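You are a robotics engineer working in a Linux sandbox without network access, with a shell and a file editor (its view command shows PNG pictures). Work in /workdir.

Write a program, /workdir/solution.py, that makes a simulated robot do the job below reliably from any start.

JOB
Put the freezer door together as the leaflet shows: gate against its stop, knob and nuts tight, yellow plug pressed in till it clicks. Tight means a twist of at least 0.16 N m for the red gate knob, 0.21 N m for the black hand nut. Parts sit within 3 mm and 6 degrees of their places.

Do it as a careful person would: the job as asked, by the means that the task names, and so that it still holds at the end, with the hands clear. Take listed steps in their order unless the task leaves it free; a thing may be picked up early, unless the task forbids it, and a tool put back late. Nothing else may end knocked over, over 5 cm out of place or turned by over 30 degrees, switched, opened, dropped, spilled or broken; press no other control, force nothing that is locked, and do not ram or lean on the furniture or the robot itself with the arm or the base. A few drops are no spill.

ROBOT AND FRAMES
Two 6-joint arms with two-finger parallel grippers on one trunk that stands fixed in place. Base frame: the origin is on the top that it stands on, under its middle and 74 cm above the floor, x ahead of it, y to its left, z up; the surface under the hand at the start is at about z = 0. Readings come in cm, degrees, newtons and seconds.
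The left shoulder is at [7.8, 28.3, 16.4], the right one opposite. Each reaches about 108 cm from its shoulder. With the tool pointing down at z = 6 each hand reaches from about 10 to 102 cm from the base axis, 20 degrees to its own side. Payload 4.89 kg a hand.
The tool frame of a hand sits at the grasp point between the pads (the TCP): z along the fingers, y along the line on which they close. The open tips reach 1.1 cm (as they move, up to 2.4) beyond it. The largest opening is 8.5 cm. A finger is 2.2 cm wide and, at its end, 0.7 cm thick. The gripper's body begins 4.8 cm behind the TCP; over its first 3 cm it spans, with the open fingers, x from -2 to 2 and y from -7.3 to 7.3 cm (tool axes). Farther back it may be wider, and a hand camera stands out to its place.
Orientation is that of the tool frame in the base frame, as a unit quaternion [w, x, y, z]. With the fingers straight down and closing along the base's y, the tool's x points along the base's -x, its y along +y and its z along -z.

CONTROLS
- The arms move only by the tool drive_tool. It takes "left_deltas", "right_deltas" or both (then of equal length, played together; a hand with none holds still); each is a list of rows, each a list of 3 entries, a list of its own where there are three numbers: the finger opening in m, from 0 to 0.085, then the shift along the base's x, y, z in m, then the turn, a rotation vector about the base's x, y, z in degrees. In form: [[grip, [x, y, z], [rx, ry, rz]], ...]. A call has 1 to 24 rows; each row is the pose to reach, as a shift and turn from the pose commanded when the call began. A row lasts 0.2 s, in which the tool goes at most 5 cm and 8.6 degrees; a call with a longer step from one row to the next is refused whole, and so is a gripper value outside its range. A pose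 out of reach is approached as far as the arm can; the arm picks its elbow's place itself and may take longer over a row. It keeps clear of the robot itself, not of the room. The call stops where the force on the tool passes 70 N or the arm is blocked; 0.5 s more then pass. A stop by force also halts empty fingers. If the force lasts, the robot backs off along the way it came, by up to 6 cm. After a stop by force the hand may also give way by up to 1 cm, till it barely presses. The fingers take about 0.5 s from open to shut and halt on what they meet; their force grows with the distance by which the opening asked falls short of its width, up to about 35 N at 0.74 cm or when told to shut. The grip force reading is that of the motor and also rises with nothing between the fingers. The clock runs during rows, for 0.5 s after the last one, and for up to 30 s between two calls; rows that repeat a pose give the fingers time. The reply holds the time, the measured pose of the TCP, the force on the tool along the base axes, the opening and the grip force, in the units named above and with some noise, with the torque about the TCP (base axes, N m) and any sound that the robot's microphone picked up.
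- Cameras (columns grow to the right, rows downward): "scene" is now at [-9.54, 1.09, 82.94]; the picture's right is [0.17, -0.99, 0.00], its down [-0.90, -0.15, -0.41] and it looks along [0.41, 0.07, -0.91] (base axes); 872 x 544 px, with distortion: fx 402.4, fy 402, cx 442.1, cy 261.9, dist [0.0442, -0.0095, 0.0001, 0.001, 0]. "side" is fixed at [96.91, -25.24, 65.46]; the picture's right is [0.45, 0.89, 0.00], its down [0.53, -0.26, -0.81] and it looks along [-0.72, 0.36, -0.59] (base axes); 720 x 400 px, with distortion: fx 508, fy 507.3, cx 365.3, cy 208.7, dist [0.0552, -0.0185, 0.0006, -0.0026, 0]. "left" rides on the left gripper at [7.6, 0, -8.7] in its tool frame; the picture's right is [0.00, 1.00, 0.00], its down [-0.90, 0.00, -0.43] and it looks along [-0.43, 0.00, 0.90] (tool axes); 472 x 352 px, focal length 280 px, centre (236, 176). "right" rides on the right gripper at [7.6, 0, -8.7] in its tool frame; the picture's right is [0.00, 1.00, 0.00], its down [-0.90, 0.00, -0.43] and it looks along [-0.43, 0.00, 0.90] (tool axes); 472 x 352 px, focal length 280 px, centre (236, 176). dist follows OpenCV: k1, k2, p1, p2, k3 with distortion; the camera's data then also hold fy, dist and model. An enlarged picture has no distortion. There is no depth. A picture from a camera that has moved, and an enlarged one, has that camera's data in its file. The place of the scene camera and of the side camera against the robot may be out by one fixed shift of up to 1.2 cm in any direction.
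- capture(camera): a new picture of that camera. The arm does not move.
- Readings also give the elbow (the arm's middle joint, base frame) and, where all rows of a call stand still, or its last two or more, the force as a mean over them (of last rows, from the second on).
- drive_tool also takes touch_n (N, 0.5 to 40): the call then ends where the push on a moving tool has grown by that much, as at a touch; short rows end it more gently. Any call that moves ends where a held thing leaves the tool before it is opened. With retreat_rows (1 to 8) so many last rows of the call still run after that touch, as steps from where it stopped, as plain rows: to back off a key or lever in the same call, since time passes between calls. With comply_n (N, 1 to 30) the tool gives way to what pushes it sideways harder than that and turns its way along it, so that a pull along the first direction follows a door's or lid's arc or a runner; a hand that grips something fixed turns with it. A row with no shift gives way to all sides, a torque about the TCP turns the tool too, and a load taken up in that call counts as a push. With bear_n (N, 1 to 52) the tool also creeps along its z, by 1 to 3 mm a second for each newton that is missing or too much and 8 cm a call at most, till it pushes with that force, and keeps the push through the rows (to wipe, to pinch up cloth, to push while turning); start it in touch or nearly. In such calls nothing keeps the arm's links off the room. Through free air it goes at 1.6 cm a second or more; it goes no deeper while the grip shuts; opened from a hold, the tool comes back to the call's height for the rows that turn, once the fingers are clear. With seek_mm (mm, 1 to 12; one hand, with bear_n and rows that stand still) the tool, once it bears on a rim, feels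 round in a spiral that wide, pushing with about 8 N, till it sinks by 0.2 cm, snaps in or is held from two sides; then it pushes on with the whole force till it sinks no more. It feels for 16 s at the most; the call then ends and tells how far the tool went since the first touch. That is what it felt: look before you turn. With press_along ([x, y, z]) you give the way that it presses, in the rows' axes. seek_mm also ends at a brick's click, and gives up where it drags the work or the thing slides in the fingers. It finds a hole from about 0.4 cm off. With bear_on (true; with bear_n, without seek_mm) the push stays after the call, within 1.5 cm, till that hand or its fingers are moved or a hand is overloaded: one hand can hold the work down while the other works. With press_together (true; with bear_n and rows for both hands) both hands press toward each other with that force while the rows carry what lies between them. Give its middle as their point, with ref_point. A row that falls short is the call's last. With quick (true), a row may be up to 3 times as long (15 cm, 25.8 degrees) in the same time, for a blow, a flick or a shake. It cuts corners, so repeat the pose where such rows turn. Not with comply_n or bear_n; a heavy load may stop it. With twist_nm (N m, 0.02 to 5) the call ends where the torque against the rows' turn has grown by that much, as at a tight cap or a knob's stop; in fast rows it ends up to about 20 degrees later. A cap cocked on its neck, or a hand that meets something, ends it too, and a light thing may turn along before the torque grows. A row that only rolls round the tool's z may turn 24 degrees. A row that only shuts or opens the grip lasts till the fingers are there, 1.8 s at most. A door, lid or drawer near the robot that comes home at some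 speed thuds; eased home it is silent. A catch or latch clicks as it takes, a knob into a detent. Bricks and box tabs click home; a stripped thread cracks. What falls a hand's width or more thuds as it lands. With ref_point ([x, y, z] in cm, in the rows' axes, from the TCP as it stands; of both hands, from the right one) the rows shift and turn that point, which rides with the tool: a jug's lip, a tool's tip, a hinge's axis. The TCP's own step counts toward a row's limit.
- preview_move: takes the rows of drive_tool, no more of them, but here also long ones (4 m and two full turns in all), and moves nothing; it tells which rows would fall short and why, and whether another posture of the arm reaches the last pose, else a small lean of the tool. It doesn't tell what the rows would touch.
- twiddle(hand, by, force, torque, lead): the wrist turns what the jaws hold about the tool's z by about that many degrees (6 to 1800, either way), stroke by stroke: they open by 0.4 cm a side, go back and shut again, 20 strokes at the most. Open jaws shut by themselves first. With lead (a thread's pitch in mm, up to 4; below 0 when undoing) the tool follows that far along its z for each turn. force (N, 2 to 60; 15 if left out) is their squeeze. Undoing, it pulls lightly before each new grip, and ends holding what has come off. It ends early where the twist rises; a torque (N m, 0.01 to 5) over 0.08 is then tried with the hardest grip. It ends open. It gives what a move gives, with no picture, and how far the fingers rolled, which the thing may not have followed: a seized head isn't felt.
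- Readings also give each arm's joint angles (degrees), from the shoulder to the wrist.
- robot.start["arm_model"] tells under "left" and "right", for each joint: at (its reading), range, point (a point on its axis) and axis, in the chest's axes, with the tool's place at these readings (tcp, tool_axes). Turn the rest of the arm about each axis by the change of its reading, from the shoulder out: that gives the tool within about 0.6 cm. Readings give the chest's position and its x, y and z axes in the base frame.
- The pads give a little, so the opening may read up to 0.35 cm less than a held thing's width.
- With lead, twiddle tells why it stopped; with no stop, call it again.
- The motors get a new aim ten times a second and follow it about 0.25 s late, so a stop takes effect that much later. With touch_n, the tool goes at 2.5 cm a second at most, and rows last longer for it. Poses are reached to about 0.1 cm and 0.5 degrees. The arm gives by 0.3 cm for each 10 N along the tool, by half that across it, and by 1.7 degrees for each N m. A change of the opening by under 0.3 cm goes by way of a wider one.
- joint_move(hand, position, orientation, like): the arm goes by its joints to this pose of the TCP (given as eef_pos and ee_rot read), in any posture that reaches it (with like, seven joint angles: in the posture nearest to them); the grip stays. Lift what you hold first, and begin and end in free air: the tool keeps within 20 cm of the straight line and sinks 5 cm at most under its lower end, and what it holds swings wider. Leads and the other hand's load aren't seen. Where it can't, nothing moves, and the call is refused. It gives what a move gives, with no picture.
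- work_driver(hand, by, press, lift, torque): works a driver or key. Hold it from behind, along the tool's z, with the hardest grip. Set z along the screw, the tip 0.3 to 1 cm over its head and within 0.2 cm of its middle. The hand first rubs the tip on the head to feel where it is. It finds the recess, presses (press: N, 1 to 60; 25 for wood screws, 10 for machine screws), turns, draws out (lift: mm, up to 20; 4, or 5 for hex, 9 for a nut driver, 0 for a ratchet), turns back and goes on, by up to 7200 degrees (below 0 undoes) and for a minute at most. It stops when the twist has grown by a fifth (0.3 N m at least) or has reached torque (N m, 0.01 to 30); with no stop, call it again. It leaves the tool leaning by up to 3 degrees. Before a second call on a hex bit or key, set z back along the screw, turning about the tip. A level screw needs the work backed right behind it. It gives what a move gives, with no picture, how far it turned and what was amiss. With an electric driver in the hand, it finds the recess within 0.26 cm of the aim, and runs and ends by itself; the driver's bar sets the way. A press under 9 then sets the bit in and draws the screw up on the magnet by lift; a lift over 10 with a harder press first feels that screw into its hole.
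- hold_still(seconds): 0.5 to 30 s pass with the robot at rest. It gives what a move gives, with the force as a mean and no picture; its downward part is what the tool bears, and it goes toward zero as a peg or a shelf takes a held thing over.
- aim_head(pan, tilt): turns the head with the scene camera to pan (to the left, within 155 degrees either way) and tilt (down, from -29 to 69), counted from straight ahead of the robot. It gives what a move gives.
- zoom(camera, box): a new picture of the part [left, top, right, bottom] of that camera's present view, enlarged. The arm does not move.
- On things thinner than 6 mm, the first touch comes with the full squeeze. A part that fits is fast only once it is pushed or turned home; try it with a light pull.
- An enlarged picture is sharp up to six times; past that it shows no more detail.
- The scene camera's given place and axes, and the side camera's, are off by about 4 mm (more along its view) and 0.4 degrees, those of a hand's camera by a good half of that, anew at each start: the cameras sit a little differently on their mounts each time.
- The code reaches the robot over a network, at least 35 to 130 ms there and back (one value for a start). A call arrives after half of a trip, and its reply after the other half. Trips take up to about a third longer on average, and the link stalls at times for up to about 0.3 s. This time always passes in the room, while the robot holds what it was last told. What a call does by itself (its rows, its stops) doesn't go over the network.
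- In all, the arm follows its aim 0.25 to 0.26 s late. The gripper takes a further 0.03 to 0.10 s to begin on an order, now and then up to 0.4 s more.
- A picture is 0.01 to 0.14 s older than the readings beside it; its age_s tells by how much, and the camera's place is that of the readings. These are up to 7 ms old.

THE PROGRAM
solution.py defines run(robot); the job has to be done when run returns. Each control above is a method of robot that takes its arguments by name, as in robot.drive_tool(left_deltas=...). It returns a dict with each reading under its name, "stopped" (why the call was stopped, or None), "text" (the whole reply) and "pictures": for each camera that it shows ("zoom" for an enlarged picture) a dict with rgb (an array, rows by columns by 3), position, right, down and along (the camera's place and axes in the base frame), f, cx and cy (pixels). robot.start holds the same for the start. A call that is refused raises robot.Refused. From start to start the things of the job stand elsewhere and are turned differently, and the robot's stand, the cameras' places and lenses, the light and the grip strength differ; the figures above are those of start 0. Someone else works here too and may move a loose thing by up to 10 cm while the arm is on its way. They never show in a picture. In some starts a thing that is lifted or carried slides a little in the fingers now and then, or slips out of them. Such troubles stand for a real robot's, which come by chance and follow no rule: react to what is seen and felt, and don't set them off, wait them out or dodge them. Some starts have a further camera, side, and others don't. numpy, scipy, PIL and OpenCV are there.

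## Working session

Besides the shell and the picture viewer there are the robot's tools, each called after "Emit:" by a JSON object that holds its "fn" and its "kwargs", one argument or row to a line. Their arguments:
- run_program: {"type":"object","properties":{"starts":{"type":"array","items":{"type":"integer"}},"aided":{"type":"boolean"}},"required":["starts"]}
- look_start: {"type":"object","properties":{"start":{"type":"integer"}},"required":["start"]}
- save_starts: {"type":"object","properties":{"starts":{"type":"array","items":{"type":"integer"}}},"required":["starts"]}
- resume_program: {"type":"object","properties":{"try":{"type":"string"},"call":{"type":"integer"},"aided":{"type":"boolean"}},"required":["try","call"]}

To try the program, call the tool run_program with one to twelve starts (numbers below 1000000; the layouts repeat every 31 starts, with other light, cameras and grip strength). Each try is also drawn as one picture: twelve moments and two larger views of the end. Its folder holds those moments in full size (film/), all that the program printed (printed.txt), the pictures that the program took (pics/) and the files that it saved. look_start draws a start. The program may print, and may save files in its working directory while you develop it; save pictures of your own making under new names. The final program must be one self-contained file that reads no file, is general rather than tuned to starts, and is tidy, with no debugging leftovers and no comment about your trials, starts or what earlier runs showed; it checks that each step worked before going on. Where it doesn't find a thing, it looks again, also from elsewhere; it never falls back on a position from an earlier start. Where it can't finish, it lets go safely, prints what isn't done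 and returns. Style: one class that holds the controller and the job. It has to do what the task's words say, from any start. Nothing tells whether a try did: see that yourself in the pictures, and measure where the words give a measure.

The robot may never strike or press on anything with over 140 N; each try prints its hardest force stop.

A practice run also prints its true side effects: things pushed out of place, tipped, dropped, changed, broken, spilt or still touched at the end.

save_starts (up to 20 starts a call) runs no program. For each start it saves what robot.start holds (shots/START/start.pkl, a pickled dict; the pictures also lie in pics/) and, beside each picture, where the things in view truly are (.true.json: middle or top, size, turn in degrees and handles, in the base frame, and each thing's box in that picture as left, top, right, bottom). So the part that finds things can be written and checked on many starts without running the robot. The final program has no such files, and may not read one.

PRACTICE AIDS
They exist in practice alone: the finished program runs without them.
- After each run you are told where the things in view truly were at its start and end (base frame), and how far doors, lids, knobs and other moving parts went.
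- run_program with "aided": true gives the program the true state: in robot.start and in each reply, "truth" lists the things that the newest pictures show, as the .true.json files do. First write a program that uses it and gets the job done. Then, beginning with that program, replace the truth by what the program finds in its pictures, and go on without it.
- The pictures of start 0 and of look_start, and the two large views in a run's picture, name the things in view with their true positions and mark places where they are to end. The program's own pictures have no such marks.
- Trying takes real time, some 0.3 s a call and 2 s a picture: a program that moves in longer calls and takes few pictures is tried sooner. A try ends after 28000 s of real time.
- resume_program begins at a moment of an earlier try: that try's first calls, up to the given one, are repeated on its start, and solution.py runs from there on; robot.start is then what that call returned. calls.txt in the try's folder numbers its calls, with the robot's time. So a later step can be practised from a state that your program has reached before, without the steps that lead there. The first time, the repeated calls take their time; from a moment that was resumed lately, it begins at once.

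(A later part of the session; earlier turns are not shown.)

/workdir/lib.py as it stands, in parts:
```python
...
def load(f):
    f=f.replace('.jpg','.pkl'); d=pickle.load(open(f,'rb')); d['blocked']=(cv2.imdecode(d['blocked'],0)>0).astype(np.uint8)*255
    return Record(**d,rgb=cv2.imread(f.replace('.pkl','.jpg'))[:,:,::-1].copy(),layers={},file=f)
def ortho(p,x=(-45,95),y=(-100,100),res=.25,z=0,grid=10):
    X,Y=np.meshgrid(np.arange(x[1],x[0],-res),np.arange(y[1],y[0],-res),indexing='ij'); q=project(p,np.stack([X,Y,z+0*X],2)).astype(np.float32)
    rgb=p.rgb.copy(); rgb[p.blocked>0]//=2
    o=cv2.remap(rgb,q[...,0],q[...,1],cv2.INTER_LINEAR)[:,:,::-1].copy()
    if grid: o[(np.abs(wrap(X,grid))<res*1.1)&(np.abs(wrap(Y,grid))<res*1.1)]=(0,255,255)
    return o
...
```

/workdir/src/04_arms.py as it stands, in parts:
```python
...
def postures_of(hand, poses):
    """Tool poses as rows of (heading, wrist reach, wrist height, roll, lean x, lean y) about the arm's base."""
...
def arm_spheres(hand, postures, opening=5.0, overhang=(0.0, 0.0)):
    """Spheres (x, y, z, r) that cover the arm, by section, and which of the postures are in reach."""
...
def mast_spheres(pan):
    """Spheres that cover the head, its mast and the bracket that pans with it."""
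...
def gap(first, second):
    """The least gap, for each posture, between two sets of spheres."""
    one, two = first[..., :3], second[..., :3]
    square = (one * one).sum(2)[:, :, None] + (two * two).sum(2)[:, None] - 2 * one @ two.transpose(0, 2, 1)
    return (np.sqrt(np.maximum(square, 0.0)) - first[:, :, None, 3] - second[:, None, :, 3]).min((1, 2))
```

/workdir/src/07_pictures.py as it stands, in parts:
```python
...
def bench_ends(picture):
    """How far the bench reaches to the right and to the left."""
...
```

Emit:
{"fn": "run_program", "kwargs": {
  "starts": [0,1,3,4,5],
  "aided": true
}}

```text
start 0: the program ran to its end; ended at 725 s after 430 calls; force stops 0; side effects: none; picture: runs/025_start0/film.png
truly, at the start (base frame, cm): round steel door plate middle [32.1, 15.8, 4.0], turned -87.0 degrees; red port seal middle [7.3, 22.4, 0.8], turned -99.0 degrees; white slide gate middle [23.0, 38.2, 1.8], turned 171.0 degrees; pressure bar middle [12.8, -28.2, 0.6], turned -139.0 degrees; gate spring middle [15.5, -2.8, 1.0], turned -152.0 degrees; gate spring middle [15.4, 4.8, 1.0], turned 130.0 degrees; steel chute middle [38.2, 42.6, 2.5], turned 39.0 degrees; steel filler neck middle [40.5, -4.5, 2.4], turned 56.0 degrees; black hand nut middle [29.4, -8.4, 0.9], turned -106.0 degrees; black hand nut middle [34.8, -21.7, 0.9], turned 70.0 degrees; red gate knob middle [35.5, 34.7, 1.5], turned -7.0 degrees; yellow filler plug middle [44.4, -17.2, 1.4], turned -42.0 degrees; door leaflet middle [64.5, 14.0, 13.3], turned -90.0 degrees; glove carton middle [68.0, 61.0, 6.0], turned -95.0 degrees
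truly, at the end (base frame, cm): round steel door plate middle [32.0, 15.8, 4.0], turned -87.0 degrees; red port seal middle [27.2, 14.4, 1.8], turned 87.0 degrees; white slide gate middle [28.9, 14.5, 4.4], turned -88.0 degrees; pressure bar middle [27.3, 14.3, 3.8], turned -88.0 degrees; gate spring middle [27.6, 9.1, 5.4], turned -59.0 degrees; gate spring middle [27.1, 19.6, 5.4], turned 134.0 degrees; steel chute middle [22.3, 14.2, 4.2], turned -87.0 degrees; steel filler neck middle [40.2, 15.0, 3.5], turned 59.0 degrees; black hand nut middle [27.1, 19.7, 7.3], turned -113.0 degrees; black hand nut middle [27.6, 9.1, 7.3], turned 91.0 degrees; red gate knob middle [32.1, 14.6, 6.7], turned -58.0 degrees; yellow filler plug middle [40.2, 15.0, 6.6], turned -9.0 degrees
.15  0.16  0.18  0.25  0.27  0.18  0.25  0.27]
 366 plate   a0.84 v0.46 moved [-0.01 -0.  ] -0.12
 366 inspect second nut a0.58 v1.00 [-0.08 -0.07 -0.01] tilt0.7 err[-0.03 -0.03 -0.01] yaw26 tilt0  t638 real1070
 369 look    s0.67 a0.89 v1.00 [38.23 42.67] err[ 0.03  0.07 -0.04] yaw-0 tilt0
 369 PICK chute left lean0 w0.3
 374 load    a0.91 v0.53 d [ 0.03 -0.01 -0.03] [-0.05 -1.08 -0.11] w 0.27 err[ 0.    0.03 -0.04] yaw-0 tilt0
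 376 load    a0.94 v0.59 d [-0.03 -0.01  0.16] [ 0.03 -0.35 -0.07] w 0.27 err[ 0.04 -0.04 -0.02] yaw-0 tilt0
 379 load    a0.91 v0.58 d [-0.03 -0.01  0.05] [ 0.03 -0.44 -0.03] w 0.27 err[ 0.04  0.01 -0.02] yaw-0 tilt0
 379 plate   a0.95 v0.23 moved [-0.02 -0.05] 0.24
 382 touched [-0.03 -0.01  1.3 ] z3.00 [-0.1  0.1 -1.1]
 383 sought  [-0.14  0.03 -0.03] z1.67 [-1.1 -1.6  0.2]
 387 plate   a0.96 v0.22 moved [-0.02  0.04] -0.14
 387 inspect chute a0.87 v1.00 [ 0.02  0.05 -0.23] tilt0.6 err[-0.01 -0.09 -0.04] yaw-0 tilt0  t670 real1121
 390 look    s0.65 a0.90 v1.00 [40.46 -4.49] err[-0.04  0.01  0.01] yaw0 tilt0
 390 PICK neck left lean0 w4.3
 395 load    a0.94 v0.63 d [ 0.08 -0.02 -0.05] [-0.15  0.25 -0.01] w 4.28 err[ 0.02 -0.05  0.02] yaw0 tilt0
 397 load    a0.96 v0.63 d [ 0.04 -0.02 -0.03] [-0.18 -0.12 -0.  ] w 4.28 err[ 0.09 -0.01  0.03] yaw0 tilt0
 400 load    a0.93 v0.63 d [ 0.04 -0.01 -0.02] [-0.19 -0.01 -0.  ] w 4.28 err[ 0.07 -0.02 -0.  ] yaw0 tilt0
 400 plate   a0.82 v0.32 moved [ 0.01 -0.01] -0.23
 403 touched [-0.05 -0.05 -0.02] z1.03 [0.2 0.5 0.1]
 407 plate   a0.80 v0.21 moved [0.02 0.02] 0.07
 407 inspect neck a0.83 v1.00 [-0.02 -0.07 -0.1 ] tilt0.6 err[ 0.09  0.01 -0.03] yaw0 tilt0  t695 real1157
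 410 look    s0.79 a0.87 v1.00 [ 44.44 -17.16] err[ 0.04  0.04 -0.08] yaw0 tilt0
 410 PICK plug left lean0 w1.8
 415 load    a0.66 v0.58 d [-0.01 -0.   -0.06] [ 0.02  0.48 -0.  ] w 1.77 err[ 0.04 -0.   -0.08] yaw0 tilt1
 417 load    a0.64 v0.58 d [-0.02 -0.01 -0.08] [ 0.01  1.68 -0.  ] w 1.77 err[-0.08 -0.03 -0.11] yaw0 tilt1
 420 load    a0.77 v0.59 d [-0.09 -0.01  0.12] [ 0.01 -0.81  0.  ] w 1.77 err[-0.05  0.01 -0.03] yaw0 tilt0
 420 plate   a0.81 v0.19 moved [-0.02 -0.01] 0.01
 423 touched [-0.02 -0.08  0.11] z5.32 [0.8 0.7 0.9]
   424 drive l {'bear_n': 15.0} t717 [40.21, 15.02, 8.88] yaw-27.2 F [-2.8, 0.8, 13.6] M [0.04, 0.1, -0.05] w 1.77 34.8 heard: snap
 428 plate   a0.84 v0.21 moved [ 0.01 -0.  ] 0.04
 428 inspect plug a0.81 v1.00 [ 0.04 -0.   -0.16] tilt0.2 err[ 0.08  0.   -0.07] yaw0 tilt0 : snap t721 real1197

start 1: the program ran to its end; ended at 67 s after 52 calls; force stops 0; side effects: door seal is still touched; picture: runs/025_start1/film.png
truly, at the start (base frame, cm): round steel door plate middle [30.5, -2.2, 4.0], turned -89.0 degrees; red port seal middle [41.6, 25.6, 0.8], turned -80.0 degrees; white slide gate middle [13.8, 26.9, 1.8], turned -132.0 degrees; pressure bar middle [7.1, -14.6, 0.6], turned -31.0 degrees; gate spring middle [12.4, 1.1, 1.0], turned 95.0 degrees; gate spring middle [43.4, -23.8, 1.0], turned -105.0 degrees; steel chute middle [40.3, 39.4, 2.5], turned 0.0 degrees; steel filler neck middle [50.2, -28.1, 2.4], turned 166.0 degrees; black hand nut middle [19.4, -36.7, 0.9], turned -51.0 degrees; black hand nut middle [42.6, -40.1, 0.9], turned -87.0 degrees; red gate knob middle [36.5, 14.8, 1.5], turned -125.0 degrees; yellow filler plug middle [36.1, -21.3, 1.4], turned 52.0 degrees; door leaflet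 middle [63.1, -2.5, 13.3], turned -90.0 degrees; glove carton middle [68.0, 46.0, 6.0], turned -95.0 degrees
truly, at the end (base frame, cm): round steel door plate middle [30.5, -2.2, 4.0], turned -89.0 degrees; red port seal middle [41.6, 25.7, 12.5], turned -80.0 degrees; white slide gate middle [13.8, 26.9, 1.8], turned -132.0 degrees; pressure bar middle [7.1, -14.6, 0.6], turned -31.0 degrees; gate spring middle [12.4, 1.1, 1.0], turned 95.0 degrees; gate spring middle [43.4, -23.8, 1.0], turned -105.0 degrees; steel chute middle [40.3, 39.4, 2.5], turned 0.0 degrees; steel filler neck middle [50.2, -28.1, 2.4], turned 166.0 degrees; black hand nut middle [19.4, -36.7, 0.9], turned -51.0 degrees; black hand nut middle [42.6, -40.1, 0.9], turned -87.0 degrees; red gate knob middle [36.5, 14.8, 1.5], turned -125.0 degrees; yellow filler plug middle [36.1, -21.3, 1.4], turned 52.0 degrees; glove carton middle [68.0, 46.0, 6.0], turned -95.0 degrees; door leaflet middle [63.1, -2.5, 13.3], turned -90.0 degrees
  42 look    s0.80 a0.89 v1.00 [41.61 25.64] err[ 0.01  0.04 -0.01] yaw0 tilt0
  42 PICK seal left lean0 w0.9
  47 load    a0.76 v0.57 d [ 0.02 -0.   -0.14] [ 0.09 -1.25 -0.  ] w 0.88 err[ 0.    0.02 -0.02] yaw0 tilt1
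  49 load    a0.69 v0.57 d [ 0.01 -0.01 -0.12] [ 0.03 -2.12 -0.  ] w 0.88 err[-0.03  0.08  0.  ] yaw0 tilt1
FAILED the seal can't be seated in this grip 49
[('seal', [41.6, 25.7, 12.5], 1)]

start 3: the program ran to its end; ended at 111 s after 87 calls; force stops 0; side effects: none; picture: runs/025_start3/film.png
truly, at the start (base frame, cm): round steel door plate middle [29.6, -6.1, 4.0], turned -95.0 degrees; red port seal middle [26.2, 34.3, 0.8], turned 86.0 degrees; white slide gate middle [9.7, 26.7, 1.8], turned 152.0 degrees; pressure bar middle [16.3, -35.4, 0.6], turned -102.0 degrees; gate spring middle [42.0, -25.8, 1.0], turned -110.0 degrees; gate spring middle [12.6, 0.8, 1.0], turned -107.0 degrees; steel chute middle [37.2, 24.5, 2.5], turned 7.0 degrees; steel filler neck middle [1.5, -27.6, 2.4], turned -53.0 degrees; black hand nut middle [23.2, -43.6, 0.9], turned 121.0 degrees; black hand nut middle [29.6, -42.2, 0.9], turned 95.0 degrees; red gate knob middle [31.5, 18.8, 1.5], turned -51.0 degrees; yellow filler plug middle [38.5, -36.2, 1.4], turned -82.0 degrees; door leaflet middle [57.7, -15.0, 13.3], turned -93.0 degrees
truly, at the end (base frame, cm): round steel door plate middle [29.6, -6.1, 4.0], turned -95.0 degrees; red port seal middle [24.7, -6.8, 1.8], turned 110.0 degrees; white slide gate middle [26.1, -7.0, 4.4], turned -95.0 degrees; pressure bar middle [16.3, -35.4, 0.6], turned -102.0 degrees; gate spring middle [42.0, -25.8, 1.0], turned -110.0 degrees; gate spring middle [12.6, 0.8, 1.0], turned -107.0 degrees; steel chute middle [37.2, 24.5, 2.5], turned 7.0 degrees; steel filler neck middle [1.5, -27.6, 2.4], turned -53.0 degrees; black hand nut middle [23.2, -43.6, 0.9], turned 121.0 degrees; black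 hand nut middle [29.6, -42.2, 0.9], turned 95.0 degrees; red gate knob middle [31.5, 18.8, 1.5], turned -51.0 degrees; yellow filler plug middle [38.5, -36.2, 1.4], turned -82.0 degrees; door leaflet middle [57.7, -15.0, 13.3], turned -93.0 degrees
  42 look    s0.81 a0.87 v1.00 [26.14 34.35] err[-0.06  0.05 -0.02] yaw0 tilt0
  42 PICK seal right lean0 w0.9
  47 load    a0.83 v0.53 d [-0.02  0.01 -0.09] [-0.03 -1.71 -0.  ] w 0.87 err[-0.05 -0.07 -0.01] yaw0 tilt0
  49 load    a0.81 v0.53 d [-0.03  0.01 -0.11] [-0.02 -1.71 -0.  ] w 0.87 err[ 0.02 -0.04 -0.03] yaw0 tilt0
  52 load    a0.84 v0.53 d [-0.01  0.   -0.12] [-0.03 -2.27 -0.  ] w 0.87 err[-0.03 -0.07  0.04] yaw0 tilt0
  52 plate   a0.92 v0.55 moved [ 0.02 -0.01] 0.03
  55 touched [ 0.04 -0.04  0.02] z1.02 [-0.6  0.1 -0.9]
  59 plate   a0.89 v0.58 moved [ 0.02 -0.02] 0.10
  59 inspect seal a0.88 v1.00 [ 0.02 -0.11 -0.01] tilt1.6 err[ 0.03 -0.04 -0.02] yaw0 tilt0  t80 real122
  64 look    s0.82 a0.81 v1.00 [ 9.74 26.65] err[ 0.04 -0.05 -0.  ] yaw-0 tilt0
  64 PICK gate right lean0 w3.2
  69 load    a0.88 v0.47 d [-0.02  0.   -0.1 ] [-0.05 -1.79  0.04] w 3.21 err[-0.07 -0.04  0.02] yaw-0 tilt0
  71 load    a0.69 v0.47 d [-0.01  0.   -0.15] [-0.03 -2.18  0.04] w 3.21 err[ 0.02 -0.09  0.06] yaw-0 tilt1
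  74 load    a0.79 v0.47 d [-0.07 -0.01 -0.03] [-0.01 -0.98 -0.05] w 3.21 err[ 0.08 -0.04  0.  ] yaw-0 tilt0
  74 plate   a0.80 v0.50 moved [-0.04 -0.02] -0.09
  77 touched [-0.04  0.29  0.04] z2.64 [-0.3  0.7  0.6]
  78 pushed  [-0.03 -3.38  2.72]
  82 plate   a0.83 v0.50 moved [0.   0.02] -0.05
  82 inspect gate a0.85 v1.00 [ 0.02  0.02 -0.11] tilt0.6 err[-0.11  0.05 -0.  ] yaw-0 tilt0  t109 real157
   84 drive l  t111 [13.63, 10.61, 49.04] yaw-45.0 F [-0.5, 0.8, -0.7] M [0.01, -0.01, 0.0] w 4.34 0.0 the left forearm leant on something, up to 27 N | stopped in row 7: the arm was blocked
FAILED the left arm was stopped on its way 84
[]

start 4: the program ran to its end; ended at 546 s after 347 calls; force stops 0; side effects: door nut is still touched; picture: runs/025_start4/film.png
truly, at the start (base frame, cm): round steel door plate middle [24.4, 2.1, 4.0], turned 179.0 degrees; red port seal middle [43.5, 18.6, 0.8], turned -100.0 degrees; white slide gate middle [21.2, 40.8, 1.8], turned 63.0 degrees; pressure bar middle [24.4, -33.2, 0.6], turned 6.0 degrees; gate spring middle [11.4, -13.0, 1.0], turned -143.0 degrees; gate spring middle [44.7, 0.1, 1.0], turned 42.0 degrees; steel chute middle [42.3, 36.7, 2.5], turned -149.0 degrees; steel filler neck middle [45.2, -20.3, 2.4], turned -42.0 degrees; black hand nut middle [14.8, -24.9, 0.9], turned -172.0 degrees; black hand nut middle [23.2, -23.4, 0.9], turned -96.0 degrees; red gate knob middle [20.0, 21.4, 1.5], turned -123.0 degrees; yellow filler plug middle [28.4, -16.0, 1.4], turned 68.0 degrees; door leaflet middle [62.3, 4.7, 13.3], turned -95.0 degrees
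truly, at the end (base frame, cm): round steel door plate middle [24.4, 2.2, 4.0], turned 179.0 degrees; red port seal middle [23.2, 7.0, 1.8], turned 82.0 degrees; white slide gate middle [23.2, 5.6, 4.4], turned 178.0 degrees; pressure bar middle [23.2, 7.0, 3.8], turned -1.0 degrees; gate spring middle [18.0, 7.1, 5.4], turned -102.0 degrees; gate spring middle [28.5, 6.9, 5.4], turned 41.0 degrees; steel chute middle [42.3, 36.7, 2.5], turned -149.0 degrees; steel filler neck middle [45.2, -20.3, 2.4], turned -42.0 degrees; black hand nut middle [17.9, 7.1, 7.3], turned -178.0 degrees; black hand nut middle [28.5, 6.9, 8.1], turned -62.0 degrees; red gate knob middle [23.1, 2.4, 6.7], turned -117.0 degrees; yellow filler plug middle [28.4, -16.0, 1.4], turned 68.0 degrees; door leaflet middle [62.3, 4.7, 13.3], turned -95.0 degrees
 a0.93 v1.00 [44.74  0.12] err[ 0.04  0.02 -0.02] yaw0 tilt0
 211 PICK spring left lean0 w1.4
 216 load    a0.63 v0.46 d [-0.02  0.01 -0.04] [ 0.01 -2.56 -0.  ] w 1.44 err[ 0.04 -0.04 -0.02] yaw0 tilt0
 218 load    a0.67 v0.46 d [-0.04  0.   -0.02] [ 0.02 -2.31  0.  ] w 1.44 err[-0.01  0.04 -0.07] yaw0 tilt0
 221 load    a0.63 v0.46 d [-0.05  0.   -0.01] [ 0.   -1.59 -0.  ] w 1.44 err[-0.03 -0.03 -0.01] yaw0 tilt1
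 221 plate   a0.90 v0.30 moved [0.01 0.01] 0.02
 225 touched [ 0.05  0.01 -0.01] z4.42 [0.2 0.1 0.2]
 229 plate   a0.89 v0.31 moved [0.01 0.01] 0.04
 229 inspect second spring a0.74 v1.00 [ 0.04  0.   -0.03] tilt2.4 err[ 0.08 -0.01  0.  ] yaw0 tilt0  t346 real479
 232 look    s0.75 a0.93 v1.00 [ 14.79 -24.87] err[-0.01  0.03 -0.01] yaw-0 tilt0
 232 PICK nut left lean0 w3.1
 237 load    a0.96 v0.74 d [-0.13  0.01  0.11] [0.03 1.43 0.  ] w 3.21 err[-0.02  0.03 -0.01] yaw-0 tilt1
 239 load    a0.92 v0.75 d [-0.19  0.01  0.17] [ 0.02  0.59 -0.  ] w 3.21 err[-0.06 -0.03  0.02] yaw-0 tilt1
 242 load    a0.93 v0.75 d [-0.2   0.01  0.18] [ 0.02  0.98 -0.01] w 3.21 err[-0.05  0.05 -0.03] yaw0 tilt1
 242 plate   a0.87 v0.35 moved [-0.03 -0.06] -0.14
 245 touched [0.01 0.14 1.58] z7.98 [0.  1.2 0.2]
 246 sought  [ 0.03 -0.01  0.8 ] z7.20 [ 0.9  0.8 -0.6]
(300 F1 g11 M-0.01) (600 F1 g12 M-0.04) (900 F1 g12 M-0.01) (1200 F1 g12 M0.01) (1500 F5 g11 M0.00) (1800 F2 g12 M0.01) (2100 F1 g11 M0.01) (2164 F1 g12 M-0.08)  291 twists  [ 0.    0.1   0.13  0.13  0.13  0.19  0.17 -0.06  0.16  0.14  0.16  0.18  0.15  0.16  0.19  0.22  0.17]
(2165 F1 g15 M-0.13)  314 twists  [0.   0.21 0.22 0.24 0.25 0.23 0.25 0.17 0.26 0.17 0.17 0.13 0.1  0.04 0.12 0.2  0.22]
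(2167 F1 g15 M-0.04)  322 twists  [0.   0.38]
 326 plate   a0.84 v0.25 moved [-0.04  0.09] 0.08
 326 inspect first nut a0.90 v1.00 [ 0.02 -0.04 -0.07] tilt0.4 err[ 0.02  0.   -0.01] yaw-3 tilt0  t519 real818
 330 look    s0.78 a0.94 v1.00 [ 23.24 -23.39] err[ 0.04  0.01 -0.01] yaw0 tilt0
 330 PICK nut left lean0 w3.1
 335 load    a0.94 v0.74 d [-0.17  0.02  0.09] [ 0.07  2.22 -0.02] w 3.2 err[-0.03 -0.03 -0.01] yaw-0 tilt1
 337 load    a0.88 v0.77 d [-0.05  0.01  0.56] [ 0.02  3.12 -0.01] w 3.2 err[0.01 0.   0.6 ] yaw-0 tilt1
 340 load    a0.81 v0.75 d [0.17 0.01 0.32] [0.02 3.88 0.01] w 3.2 err[ 0.02 -0.03  0.56] yaw0 tilt1
 340 plate   a0.92 v0.29 moved [ 0.08 -0.02] -0.01
 343 touched [0.08 0.   1.36] z7.76 [-0.5  1.3  1.2]
 344 sought  [0.08 0.   1.35] z7.75 [-0.9 -1.9 -0.1]
FAILED the nut does not go in 344
[]

start 5: the program ran to its end; ended at 728 s after 430 calls; force stops 0; side effects: none; picture: runs/025_start5/film.png
truly, at the start (base frame, cm): round steel door plate middle [30.5, -0.7, 4.0], turned 9.0 degrees; red port seal middle [16.0, 20.9, 0.8], turned -50.0 degrees; white slide gate middle [27.8, 34.7, 1.8], turned -59.0 degrees; pressure bar middle [19.3, -23.3, 0.6], turned -92.0 degrees; gate spring middle [9.6, -21.3, 1.0], turned 117.0 degrees; gate spring middle [7.3, -30.1, 1.0], turned 24.0 degrees; steel chute middle [50.9, 17.5, 2.5], turned -133.0 degrees; steel filler neck middle [30.9, -22.6, 2.4], turned 140.0 degrees; black hand nut middle [31.1, -33.0, 0.9], turned 99.0 degrees; black hand nut middle [40.1, -36.5, 0.9], turned -97.0 degrees; red gate knob middle [31.9, 17.3, 1.5], turned -94.0 degrees; yellow filler plug middle [45.1, -25.0, 1.4], turned -140.0 degrees; door leaflet middle [62.3, -11.4,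 13.3], turned -90.0 degrees
truly, at the end (base frame, cm): round steel door plate middle [30.5, -0.7, 4.0], turned 9.0 degrees; red port seal middle [32.3, -5.3, 1.8], turned 84.0 degrees; white slide gate middle [32.2, -3.8, 4.4], turned 8.0 degrees; pressure bar middle [32.3, -5.2, 3.8], turned 9.0 degrees; gate spring middle [27.1, -6.0, 5.4], turned 160.0 degrees; gate spring middle [37.7, -4.4, 5.4], turned 88.0 degrees; steel chute middle [50.9, 17.5, 2.5], turned -133.0 degrees; steel filler neck middle [30.9, -22.6, 2.4], turned 140.0 degrees; black hand nut middle [31.0, -40.3, 0.9], turned 100.0 degrees; black hand nut middle [37.7, -4.5, 7.3], turned -96.0 degrees; red gate knob middle [31.8, -0.6, 6.7], turned -109.0 degrees; yellow filler plug middle [45.1, -25.0, 1.4], turned -140.0 degrees; door leaflet middle [62.3, -11.4, 13.3], turned -90.0 degrees
02] yaw0 tilt0
 209 PICK spring left lean0 w1.4
 214 load    a0.72 v0.48 d [-0.    0.   -0.08] [ 0.   -3.34  0.  ] w 1.46 err[-0.02 -0.04 -0.02] yaw0 tilt0
 216 load    a0.72 v0.48 d [-0.02 -0.   -0.07] [ 0.   -3.63  0.  ] w 1.46 err[-0.02  0.02 -0.08] yaw0 tilt0
 219 load    a0.66 v0.48 d [-0.08 -0.   -0.01] [ 0.   -2.57  0.  ] w 1.46 err[ 0.05  0.06 -0.01] yaw0 tilt0
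 219 plate   a0.89 v0.34 moved [-0.01  0.01] -0.03
 222 touched [-0.03 -0.1   1.7 ] z6.13 [0.1 0.  0.4]
 223 sought  [-0.1   0.09 -0.03] z4.40 [-0.2 -0.9 -0.2]
 227 plate   a0.87 v0.36 moved [-0.03 -0.02] 0.06
 227 inspect second spring a0.71 v1.00 [-0.03  0.02 -0.04] tilt2.3 err[ 0.1  -0.07  0.01] yaw0 tilt0  t380 real536
 230 look    s0.85 a0.96 v1.00 [ 40.13 -36.45] err[ 0.03  0.05 -0.01] yaw0 tilt0
 230 PICK nut right lean0 w3.1
 235 load    a1.00 v0.73 d [-0.09  0.01  0.1 ] [ 0.02 -0.42  0.01] w 3.19 err[ 0.03  0.01 -0.01] yaw0 tilt1
 237 load    a1.00 v0.73 d [-0.1   0.01  0.12] [ 0.   -0.53  0.01] w 3.19 err[ 0.04  0.03 -0.05] yaw0 tilt1
 242 load    a0.81 v0.73 d [-0.03  0.01 -0.08] [ 0.03  2.02 -0.  ] w 3.11 err[ 0.05  0.01 -0.25] yaw13 tilt1
 242 plate   a0.96 v0.28 moved [-0.01  0.07] -0.23
 245 touched [ 0.04 -0.03  0.59] z6.99 [-1.  -0.2  0.3]
(300 F5 g15 M0.04) (600 F4 g14 M0.08) (900 F3 g14 M0.02) (1201 F3 g14 M0.00) (1500 F3 g14 M0.03) (1801 F3 g14 M0.05) (2100 F4 g14 M0.01) (2161 F2 g14 M-0.05)  290 twists  [0.   0.12 0.12 0.15 0.12 0.14 0.16 0.16 0.2  0.17 0.1  0.12 0.15 0.22 0.23 0.2  0.21]
(2164 F2 g13 M-0.09)  313 twists  [0.   0.15 0.06 0.17 0.18 0.12 0.15 0.17 0.11 0.17 0.18 0.1  0.17 0.26 0.23 0.1  0.29]
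(2167 F2 g16 M-0.08)  336 twists  [0.   0.06 0.23 0.17 0.14 0.11 0.14 0.08 0.15 0.17 0.2  0.25 0.21 0.2  0.11 0.27 0.18]
(2169 F1 g15 M-0.16)  359 twists  [ 0.    0.22  0.21  0.26  0.17  0.14  0.17  0.06  0.11  0.14  0.19  0.15  0.04 -0.02 -0.07  0.1   0.17]
(2172 F2 g18 M-0.09)  382 twists  [0.   0.22 0.16 0.08 0.14 0.17 0.16 0.16 0.08 0.11 0.17 0.08 0.14 0.02 0.09 0.22 0.29]
(2174 F0 g17 M-0.09)  405 twists  [0.   0.27 0.28 0.1  0.12 0.18 0.17 0.16 0.14 0.17 0.12 0.14 0.17 0.16 0.15 0.06 0.12]
(2175 F1 g15 M-0.01)  414 twists  [0.   0.23 0.36]
 418 plate   a0.98 v0.44 moved [ 0.05 -0.07] -0.28
 418 inspect first nut a0.73 v1.00 [-0.06  0.01 -0.09] tilt1.0 err[-0.02  0.01 -0.01] yaw-16 tilt0  t713 real1243
 423 look    s0.77 a0.93 v1.00 [ 31.07 -33.  ] err[-0.03  0.   -0.01] yaw-0 tilt0
 423 PICK nut left lean0 w3.1
FAILED the fingers did not close on the nut 427
[]
```

```bash
cd /workdir && for s in 0 4 5; do echo "== $s"; grep -E "twists|pushed|touched|sought" runs/025_start$s/printed.txt | cut -c1-260 | sed 's/  */ /g'; done | head -70; tail -4 runs/025_start3/calls.txt | cut -c1-400
```

```text
== 0
 58 touched [ 0. -0.02 0.03] z1.03 [0.1 0.1 0.1]
 79 touched [-0.02 0.27 0. ] z2.60 [-0.3 0. 0.1]
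 80 pushed [ 0.01 -3.41 2.64]
 103 touched [0.01 0.02 0.87] z6.07 [ 0.3 1.9 -1.4]
 104 sought [0.08 0.89 0.58] z5.78 [-0.9 2.8 8.3]
(299 F4 g14 M0.03) (599 F2 g13 M0.00) (899 F1 g13 M-0.01) (1199 F1 g14 M0.02) (1499 F3 g14 M0.04) (1799 F1 g13 M-0.01) (2099 F0 g13 M0.03) (2147 F2 g15 M-0.06) 146 twists [0. 0.18 0.12 0.17 0.17 0.2 0.23 0.23 0.28 0.23 0.26 0.26 0.28 0.29]
 147 pushed 
 168 touched [-0.01 -0.05 2.81] z6.05 [-0.3 0.3 -2.9]
 169 sought [ 0.01 0. -0.03] z3.21 [-0.1 1. -2.4]
 190 touched [ 0.05 0.03 -0.03] z4.40 [ 0.5 -0.2 0.4]
 211 touched [0.01 0.04 0. ] z4.43 [ 0.1 -0.7 -0.3]
 233 touched [-0.02 0. 0.76] z7.16 [ 0.8 -0.3 -0.1]
(300 F1 g13 M-0.03) (600 F1 g13 M-0.01) (900 F3 g13 M-0.02) (1200 F6 g13 M0.05) (1500 F3 g13 M0.00) (1800 F3 g13 M-0.02) (2100 F4 g13 M-0.01) (2172 F1 g13 M-0.12) 278 twists [0. 0.09 0.06 0.06 0.1 0.16 0.09 0.15 0.2 0.19 0.19 0.22 0.12 0.23 0.22 0.25 0.1
(2174 F1 g18 M-0.06) 294 twists [0. 0.32 0.21 0.32 0.29 0.3 0.2 0.17 0.27 0.38]
 316 touched [-0.09 0.04 1.45] z7.85 [-0.3 -0.2 0.1]
 317 sought [-0.03 -0. 0.79] z7.19 [-0.6 0. 1. ]
(300 F1 g17 M0.06) (600 F4 g16 M0.03) (900 F5 g16 M0.02) (1200 F3 g18 M0.05) (1500 F1 g16 M0.07) (1800 F5 g16 M0.04) (2100 F1 g17 M-0.02) (2161 F2 g16 M-0.09) 362 twists [ 0. 0.11 -0.01 0.07 0.17 0.1 0.15 0.14 0.25 0.15 0.16 0.18 0.25 0.27 0.
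 382 touched [-0.03 -0.01 1.3 ] z3.00 [-0.1 0.1 -1.1]
 383 sought [-0.14 0.03 -0.03] z1.67 [-1.1 -1.6 0.2]
 403 touched [-0.05 -0.05 -0.02] z1.03 [0.2 0.5 0.1]
 423 touched [-0.02 -0.08 0.11] z5.32 [0.8 0.7 0.9]
== 4
 58 touched [0.03 0.09 0.53] z1.53 [ 0.3 0.3 -0.6]
 59 sought [0.11 0.05 0.01] z1.01 [0.9 0. 0.4]
 101 touched [0.02 0.32 0. ] z2.60 [0.5 0.9 0.7]
 102 pushed [ 0.03 -3.42 2.64]
 122 touched [ 0. -0.06 0.6 ] z5.80 [-0.8 -0.3 0.3]
(300 F1 g11 M-0.03) (600 F5 g12 M0.04) (900 F0 g12 M0.01) (1200 F4 g12 M0.02) (1500 F1 g14 M0.04) (1800 F0 g11 M0.02) (2100 F0 g14 M0.01) (2154 F1 g15 M-0.15) 158 twists [0. 0.17 0.21 0.2 0.27 0.26 0.28 0.32]
 159 pushed 
 182 touched [0.03 0.07 4.73] z7.97 [ 0.3 -0.3 -2.1]
 183 sought [ 0.17 -0.03 -0.02] z3.22 [ 0.7 -0.7 -2.4]
 204 touched [-0.04 -0.01 -0.06] z4.37 [-1. 0.4 0. ]
 225 touched [ 0.05 0.01 -0.01] z4.42 [0.2 0.1 0.2]
 245 touched [0.01 0.14 1.58] z7.98 [0. 1.2 0.2]
 246 sought [ 0.03 -0.01 0.8 ] z7.20 [ 0.9 0.8 -0.6]
(300 F1 g11 M-0.01) (600 F1 g12 M-0.04) (900 F1 g12 M-0.01) (1200 F1 g12 M0.01) (1500 F5 g11 M0.00) (1800 F2 g12 M0.01) (2100 F1 g11 M0.01) (2164 F1 g12 M-0.08) 291 twists [ 0. 0.1 0.13 0.13 0.13 0.19 0.17 -0.06 0.16 0.14 0.16 0.18 0.15 0.16 
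(2165 F1 g15 M-0.13) 314 twists [0. 0.21 0.22 0.24 0.25 0.23 0.25 0.17 0.26 0.17 0.17 0.13 0.1 0.04 0.12 0.2 0.22]
(2167 F1 g15 M-0.04) 322 twists [0. 0.38]
 343 touched [0.08 0. 1.36] z7.76 [-0.5 1.3 1.2]
 344 sought [0.08 0. 1.35] z7.75 [-0.9 -1.9 -0.1]
== 5
 55 touched [0.03 0.02 0.72] z1.72 [-0.4 -0.3 0. ]
 56 sought [-0.37 0.04 0.05] z1.05 [0.6 1.8 0.8]
 77 touched [0.1 0.26 0.01] z2.61 [-0.2 0.3 0.9]
 78 pushed [ 0.06 -3.42 2.62]
 100 touched [ 0.03 -0. 0.88] z6.08 [-0.7 2.7 -1.7]
 101 sought [-0.05 0.18 0.43] z5.63 [-0.2 -0.8 5.1]
(299 F5 g12 M0.05) (599 F7 g12 M0.01) (900 F5 g14 M0.06) (1199 F3 g12 M0.04) (1499 F2 g14 M0.03) (1799 F5 g15 M0.04) (2100 F3 g15 M0.01) (2146 F1 g15 M-0.10) 139 twists [0. 0.19 0.19 0.21 0.24 0.24 0.27 0.25 0.27 0.3 ]
 140 pushed 
 160 touched [-0.02 0.12 4.94] z8.18 [ 0.5 -0.3 -2.6]
 161 sought [-0.05 0.03 0.14] z3.38 [-0.1 -1.1 -1.8]
 202 touched [ 0.07 0.02 -0.2 ] z4.23 [ 0. 0.9 -0.6]
 222 touched [-0.03 -0.1 1.7 ] z6.13 [0.1 0. 0.4]
 223 sought [-0.1 0.09 -0.03] z4.40 [-0.2 -0.9 -0.2]
 245 touched [ 0.04 -0.03 0.59] z6.99 [-1. -0.2 0.3]
(300 F5 g15 M0.04) (600 F4 g14 M0.08) (900 F3 g14 M0.02) (1201 F3 g14 M0.00) (1500 F3 g14 M0.03) (1801 F3 g14 M0.05) (2100 F4 g14 M0.01) (2161 F2 g14 M-0.05) 290 twists [0. 0.12 0.12 0.15 0.12 0.14 0.16 0.16 0.2 0.17 0.1 0.12 0.15 0.22 0.23 0.2 0.21]
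(2164 F2 g13 M-0.09) 313 twists [0. 0.15 0.06 0.17 0.18 0.12 0.15 0.17 0.11 0.17 0.18 0.1 0.17 0.26 0.23 0.1 0.29]
(2167 F2 g16 M-0.08) 336 twists [0. 0.06 0.23 0.17 0.14 0.11 0.14 0.08 0.15 0.17 0.2 0.25 0.21 0.2 0.11 0.27 0.18]
(2169 F1 g15 M-0.16) 359 twists [ 0. 0.22 0.21 0.26 0.17 0.14 0.17 0.06 0.11 0.14 0.19 0.15 0.04 -0.02 -0.07 0.1 0.17]
(2172 F2 g18 M-0.09) 382 twists [0. 0.22 0.16 0.08 0.14 0.17 0.16 0.16 0.08 0.11 0.17 0.08 0.14 0.02 0.09 0.22 0.29]
(2174 F0 g17 M-0.09) 405 twists [0. 0.27 0.28 0.1 0.12 0.18 0.17 0.16 0.14 0.17 0.12 0.14 0.17 0.16 0.15 0.06 0.12]
(2175 F1 g15 M-0.01) 414 twists [0. 0.23 0.36]
84 111.2 s drive_tool
85 111.3 s zoom
86 111.3 s zoom
87 111.4 s capture
```

View /workdir/runs/025_start3/film.png

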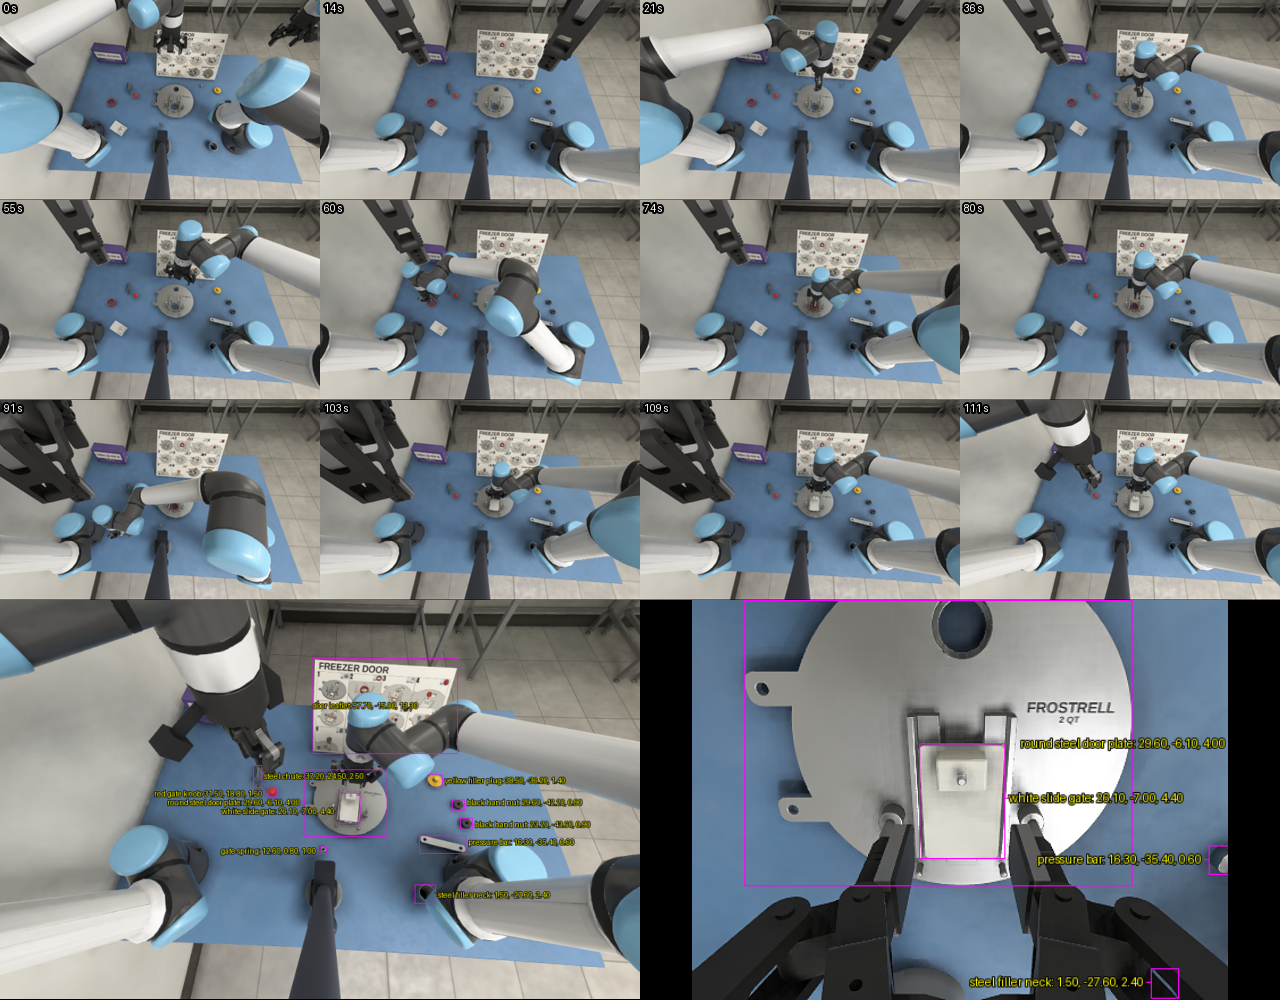

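```bash
cd /workdir && ls runs/025_start3 | head -40 | tr '\n' ' '; cat > /tmp/t.py <<'EOF'
from lib import *
p=load(sorted(glob.glob('runs/025_start3/p*_left_fail.pkl'))[0]); sc=load(sorted(glob.glob('runs/025_start3/p*_scene*.pkl'))[0])
print('ends',bench_ends(sc))
q=postures_of('left',p.tools['left'][None]); print(q)
S,ok=arm_spheres('left',q)
for k,v in S.items(): i=(v[0,:,1]+v[0,:,3]).argmax(); print(k,v[0,i], 'mast',gap(v,mast_spheres(pickle.load(open('shots/3/start.pkl','rb'))['head pan, tilt'][0])))
cv2.imwrite('/tmp/m.png',ortho(sc,x=(-45,95),y=(-90,90),res=.25))
print(pickle.load(open('shots/3/start.pkl','rb'))['head pan, tilt'])
EOF
PYTHONPATH=. python3 /tmp/t.py; cat t_wall.py | head -30; python3 -c "
import pickle; print(pickle.load(open('/workdir/walls.pkl','rb')))"
```

```text
calls.txt film film.png p001_scene_.jpg p001_scene_.pkl p002_left_.jpg p002_left_.pkl p003_left_.jpg p003_left_.pkl p004_left_.jpg p004_left_.pkl p005_left_.jpg p005_left_.pkl p006_right_.jpg p006_right_.pkl p007_right_.jpg p007_right_.pkl p008_right_.jpg p008_right_.pkl p009_right_.jpg p009_right_.pkl p010_right_seal.jpg p010_right_seal.pkl p011_right_seal_gripped.jpg p011_right_seal_gripped.pkl p012_right_seal_lifted.jpg p012_right_seal_lifted.pkl p013_right_seal.jpg p013_right_seal.pkl p014_right_seal.jpg p014_right_seal.pkl p015_right_gate.jpg p015_right_gate.pkl p016_right_gate_gripped.jpg p016_right_gate_gripped.pkl p017_right_gate_lifted.jpg p017_right_gate_lifted.pkl p018_right_gate.jpg p018_right_gate.pkl p019_right_gate.jpg import pickle
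exec(open('src/00_head.py').read()+open('src/07_pictures.py').read())
W={}
for s in range(21):
    p=pickle.load(open(f'shots/{s}/start.pkl','rb'))['pictures']['scene']
    K=np.array([[p['f'],0,p['cx']-.5],[0,p['fy'],p['cy']-.5],[0,0,1]]); rgb=cv2.undistort(p['rgb'],K,np.array(p['dist']))
    pic=Record(pose=frame(p['position'],np.array([p['right'],p['down'],p['along']]).T),f=p['f'],centre=K[:2,2])
    X,Y=np.meshgrid(np.arange(-45,95.),np.arange(-100,100.),indexing='ij'); q=project(pic,np.stack([X,Y,0*X],2)).astype(np.float32)
    o=np.log(cv2.remap(rgb,q[...,0],q[...,1],cv2.INTER_LINEAR)+8.)
    mat=np.median(o[55:90,70:130].reshape(-1,3),0); d=o-mat; warm=d[...,0]-d[...,2]; g=d[...,1]-d[...,2]
    m=((abs(warm)<.15)&(abs(g)<.07)).astype(np.uint8); m=cv2.morphologyEx(m,cv2.MORPH_OPEN,np.ones((3,3)))
    n,lab,st,_=cv2.connectedComponentsWithStats(m); k=1+st[1:,4].argmax(); m=lab==k
    print(s,np.exp(mat).round()-8,Y[m].min(),Y[m].max(),X[m].min(),X[m].max()); W[s]=(Y[m].min(),Y[m].max())
pickle.dump(W,open('walls.pkl','wb'))
{0: array([-52.,  80.]), 1: array([-67.,  63.]), 2: array([-65.,  66.]), 3: array([-71.,  61.]), 4: array([-62.,  70.]), 5: array([-66.,  65.]), 6: array([-66.,  67.]), 7: array([-61.,  69.]), 8: array([-68.,  65.]), 9: array([-72.,  61.]), 10: array([-62.,  70.]), 11: array([-72.,  59.]), 12: array([-71.,  60.]), 13: array([-72.,  59.]), 14: array([-78.,  55.]), 15: array([-62.,  70.]), 16: array([-57.,  74.]), 17: array([-61.,  70.]), 18: array([-66.,  64.]), 19: array([-61.,  69.]), 20: array([-67.,  66.])}Traceback (most recent call last):
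  File "/tmp/t.py", line 1, in <module>
    from lib import *
  File "/workdir/lib.py", line 2, in <module>
    exec(''.join(open(f).read() for f in sorted(glob.glob('/workdir/src/[0-8]*.py'))))
    ~~~~^^^^^^^^^^^^^^^^^^^^^^^^^^^^^^^^^^^^^^^^^^^^^^^^^^^^^^^^^^^^^^^^^^^^^^^^^^^^^^
  File "<string>", line 5, in <module>
ModuleNotFoundError: No module named 'cv2'
```

View /tmp/m.png

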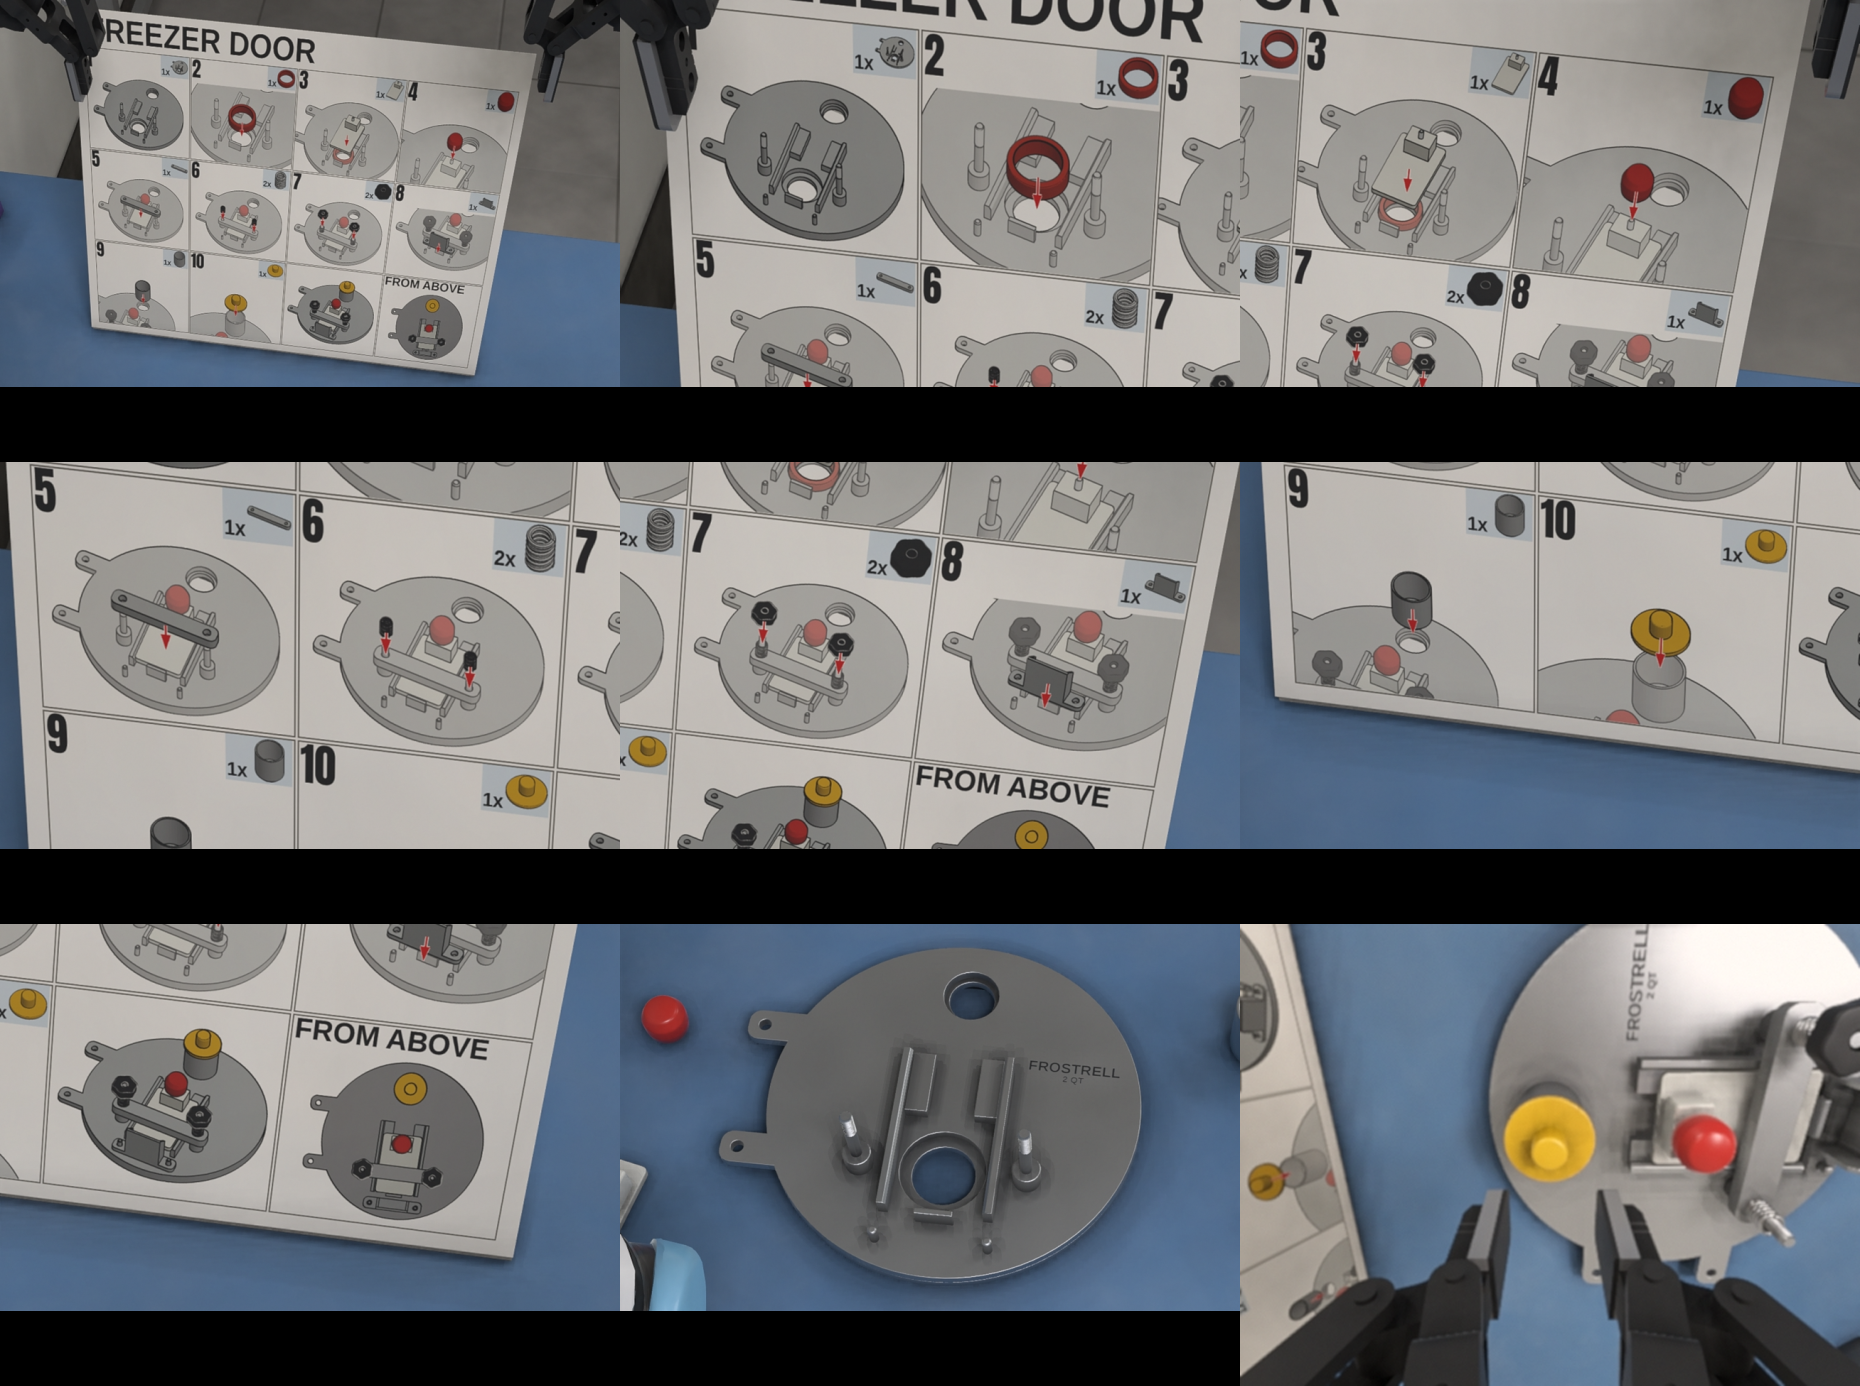

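```bash
cd /workdir && echo $PYTHONPATH; cat > py <<'EOF'
#!/bin/bash
cd /workdir; export OMP_NUM_THREADS=1 PYTHONPATH=/workdir:$PYTHONPATH; exec python3 "$@"
EOF
chmod +x py; ./py /tmp/t.py
```

```text
ends [-71.  61.]
[[-51.43  29.57  73.24   6.4   -0.49   0.65]]
trunk [-14.49  45.56  55.95   5.1 ] mast [24.2]
forearm [-5.81 52.48 55.95  5.6 ] mast [26.92]
wrist [19.22 27.51 73.35  4.1 ] mast [14.52]
hand [ 8.39 15.95 58.43  2.  ] mast [14.5]
fingers [15.77 12.73 50.46  1.1 ] mast [16.88]
load [13.6  10.62 46.99  1.  ] mast [19.41]
[2.6, 63.2]
```

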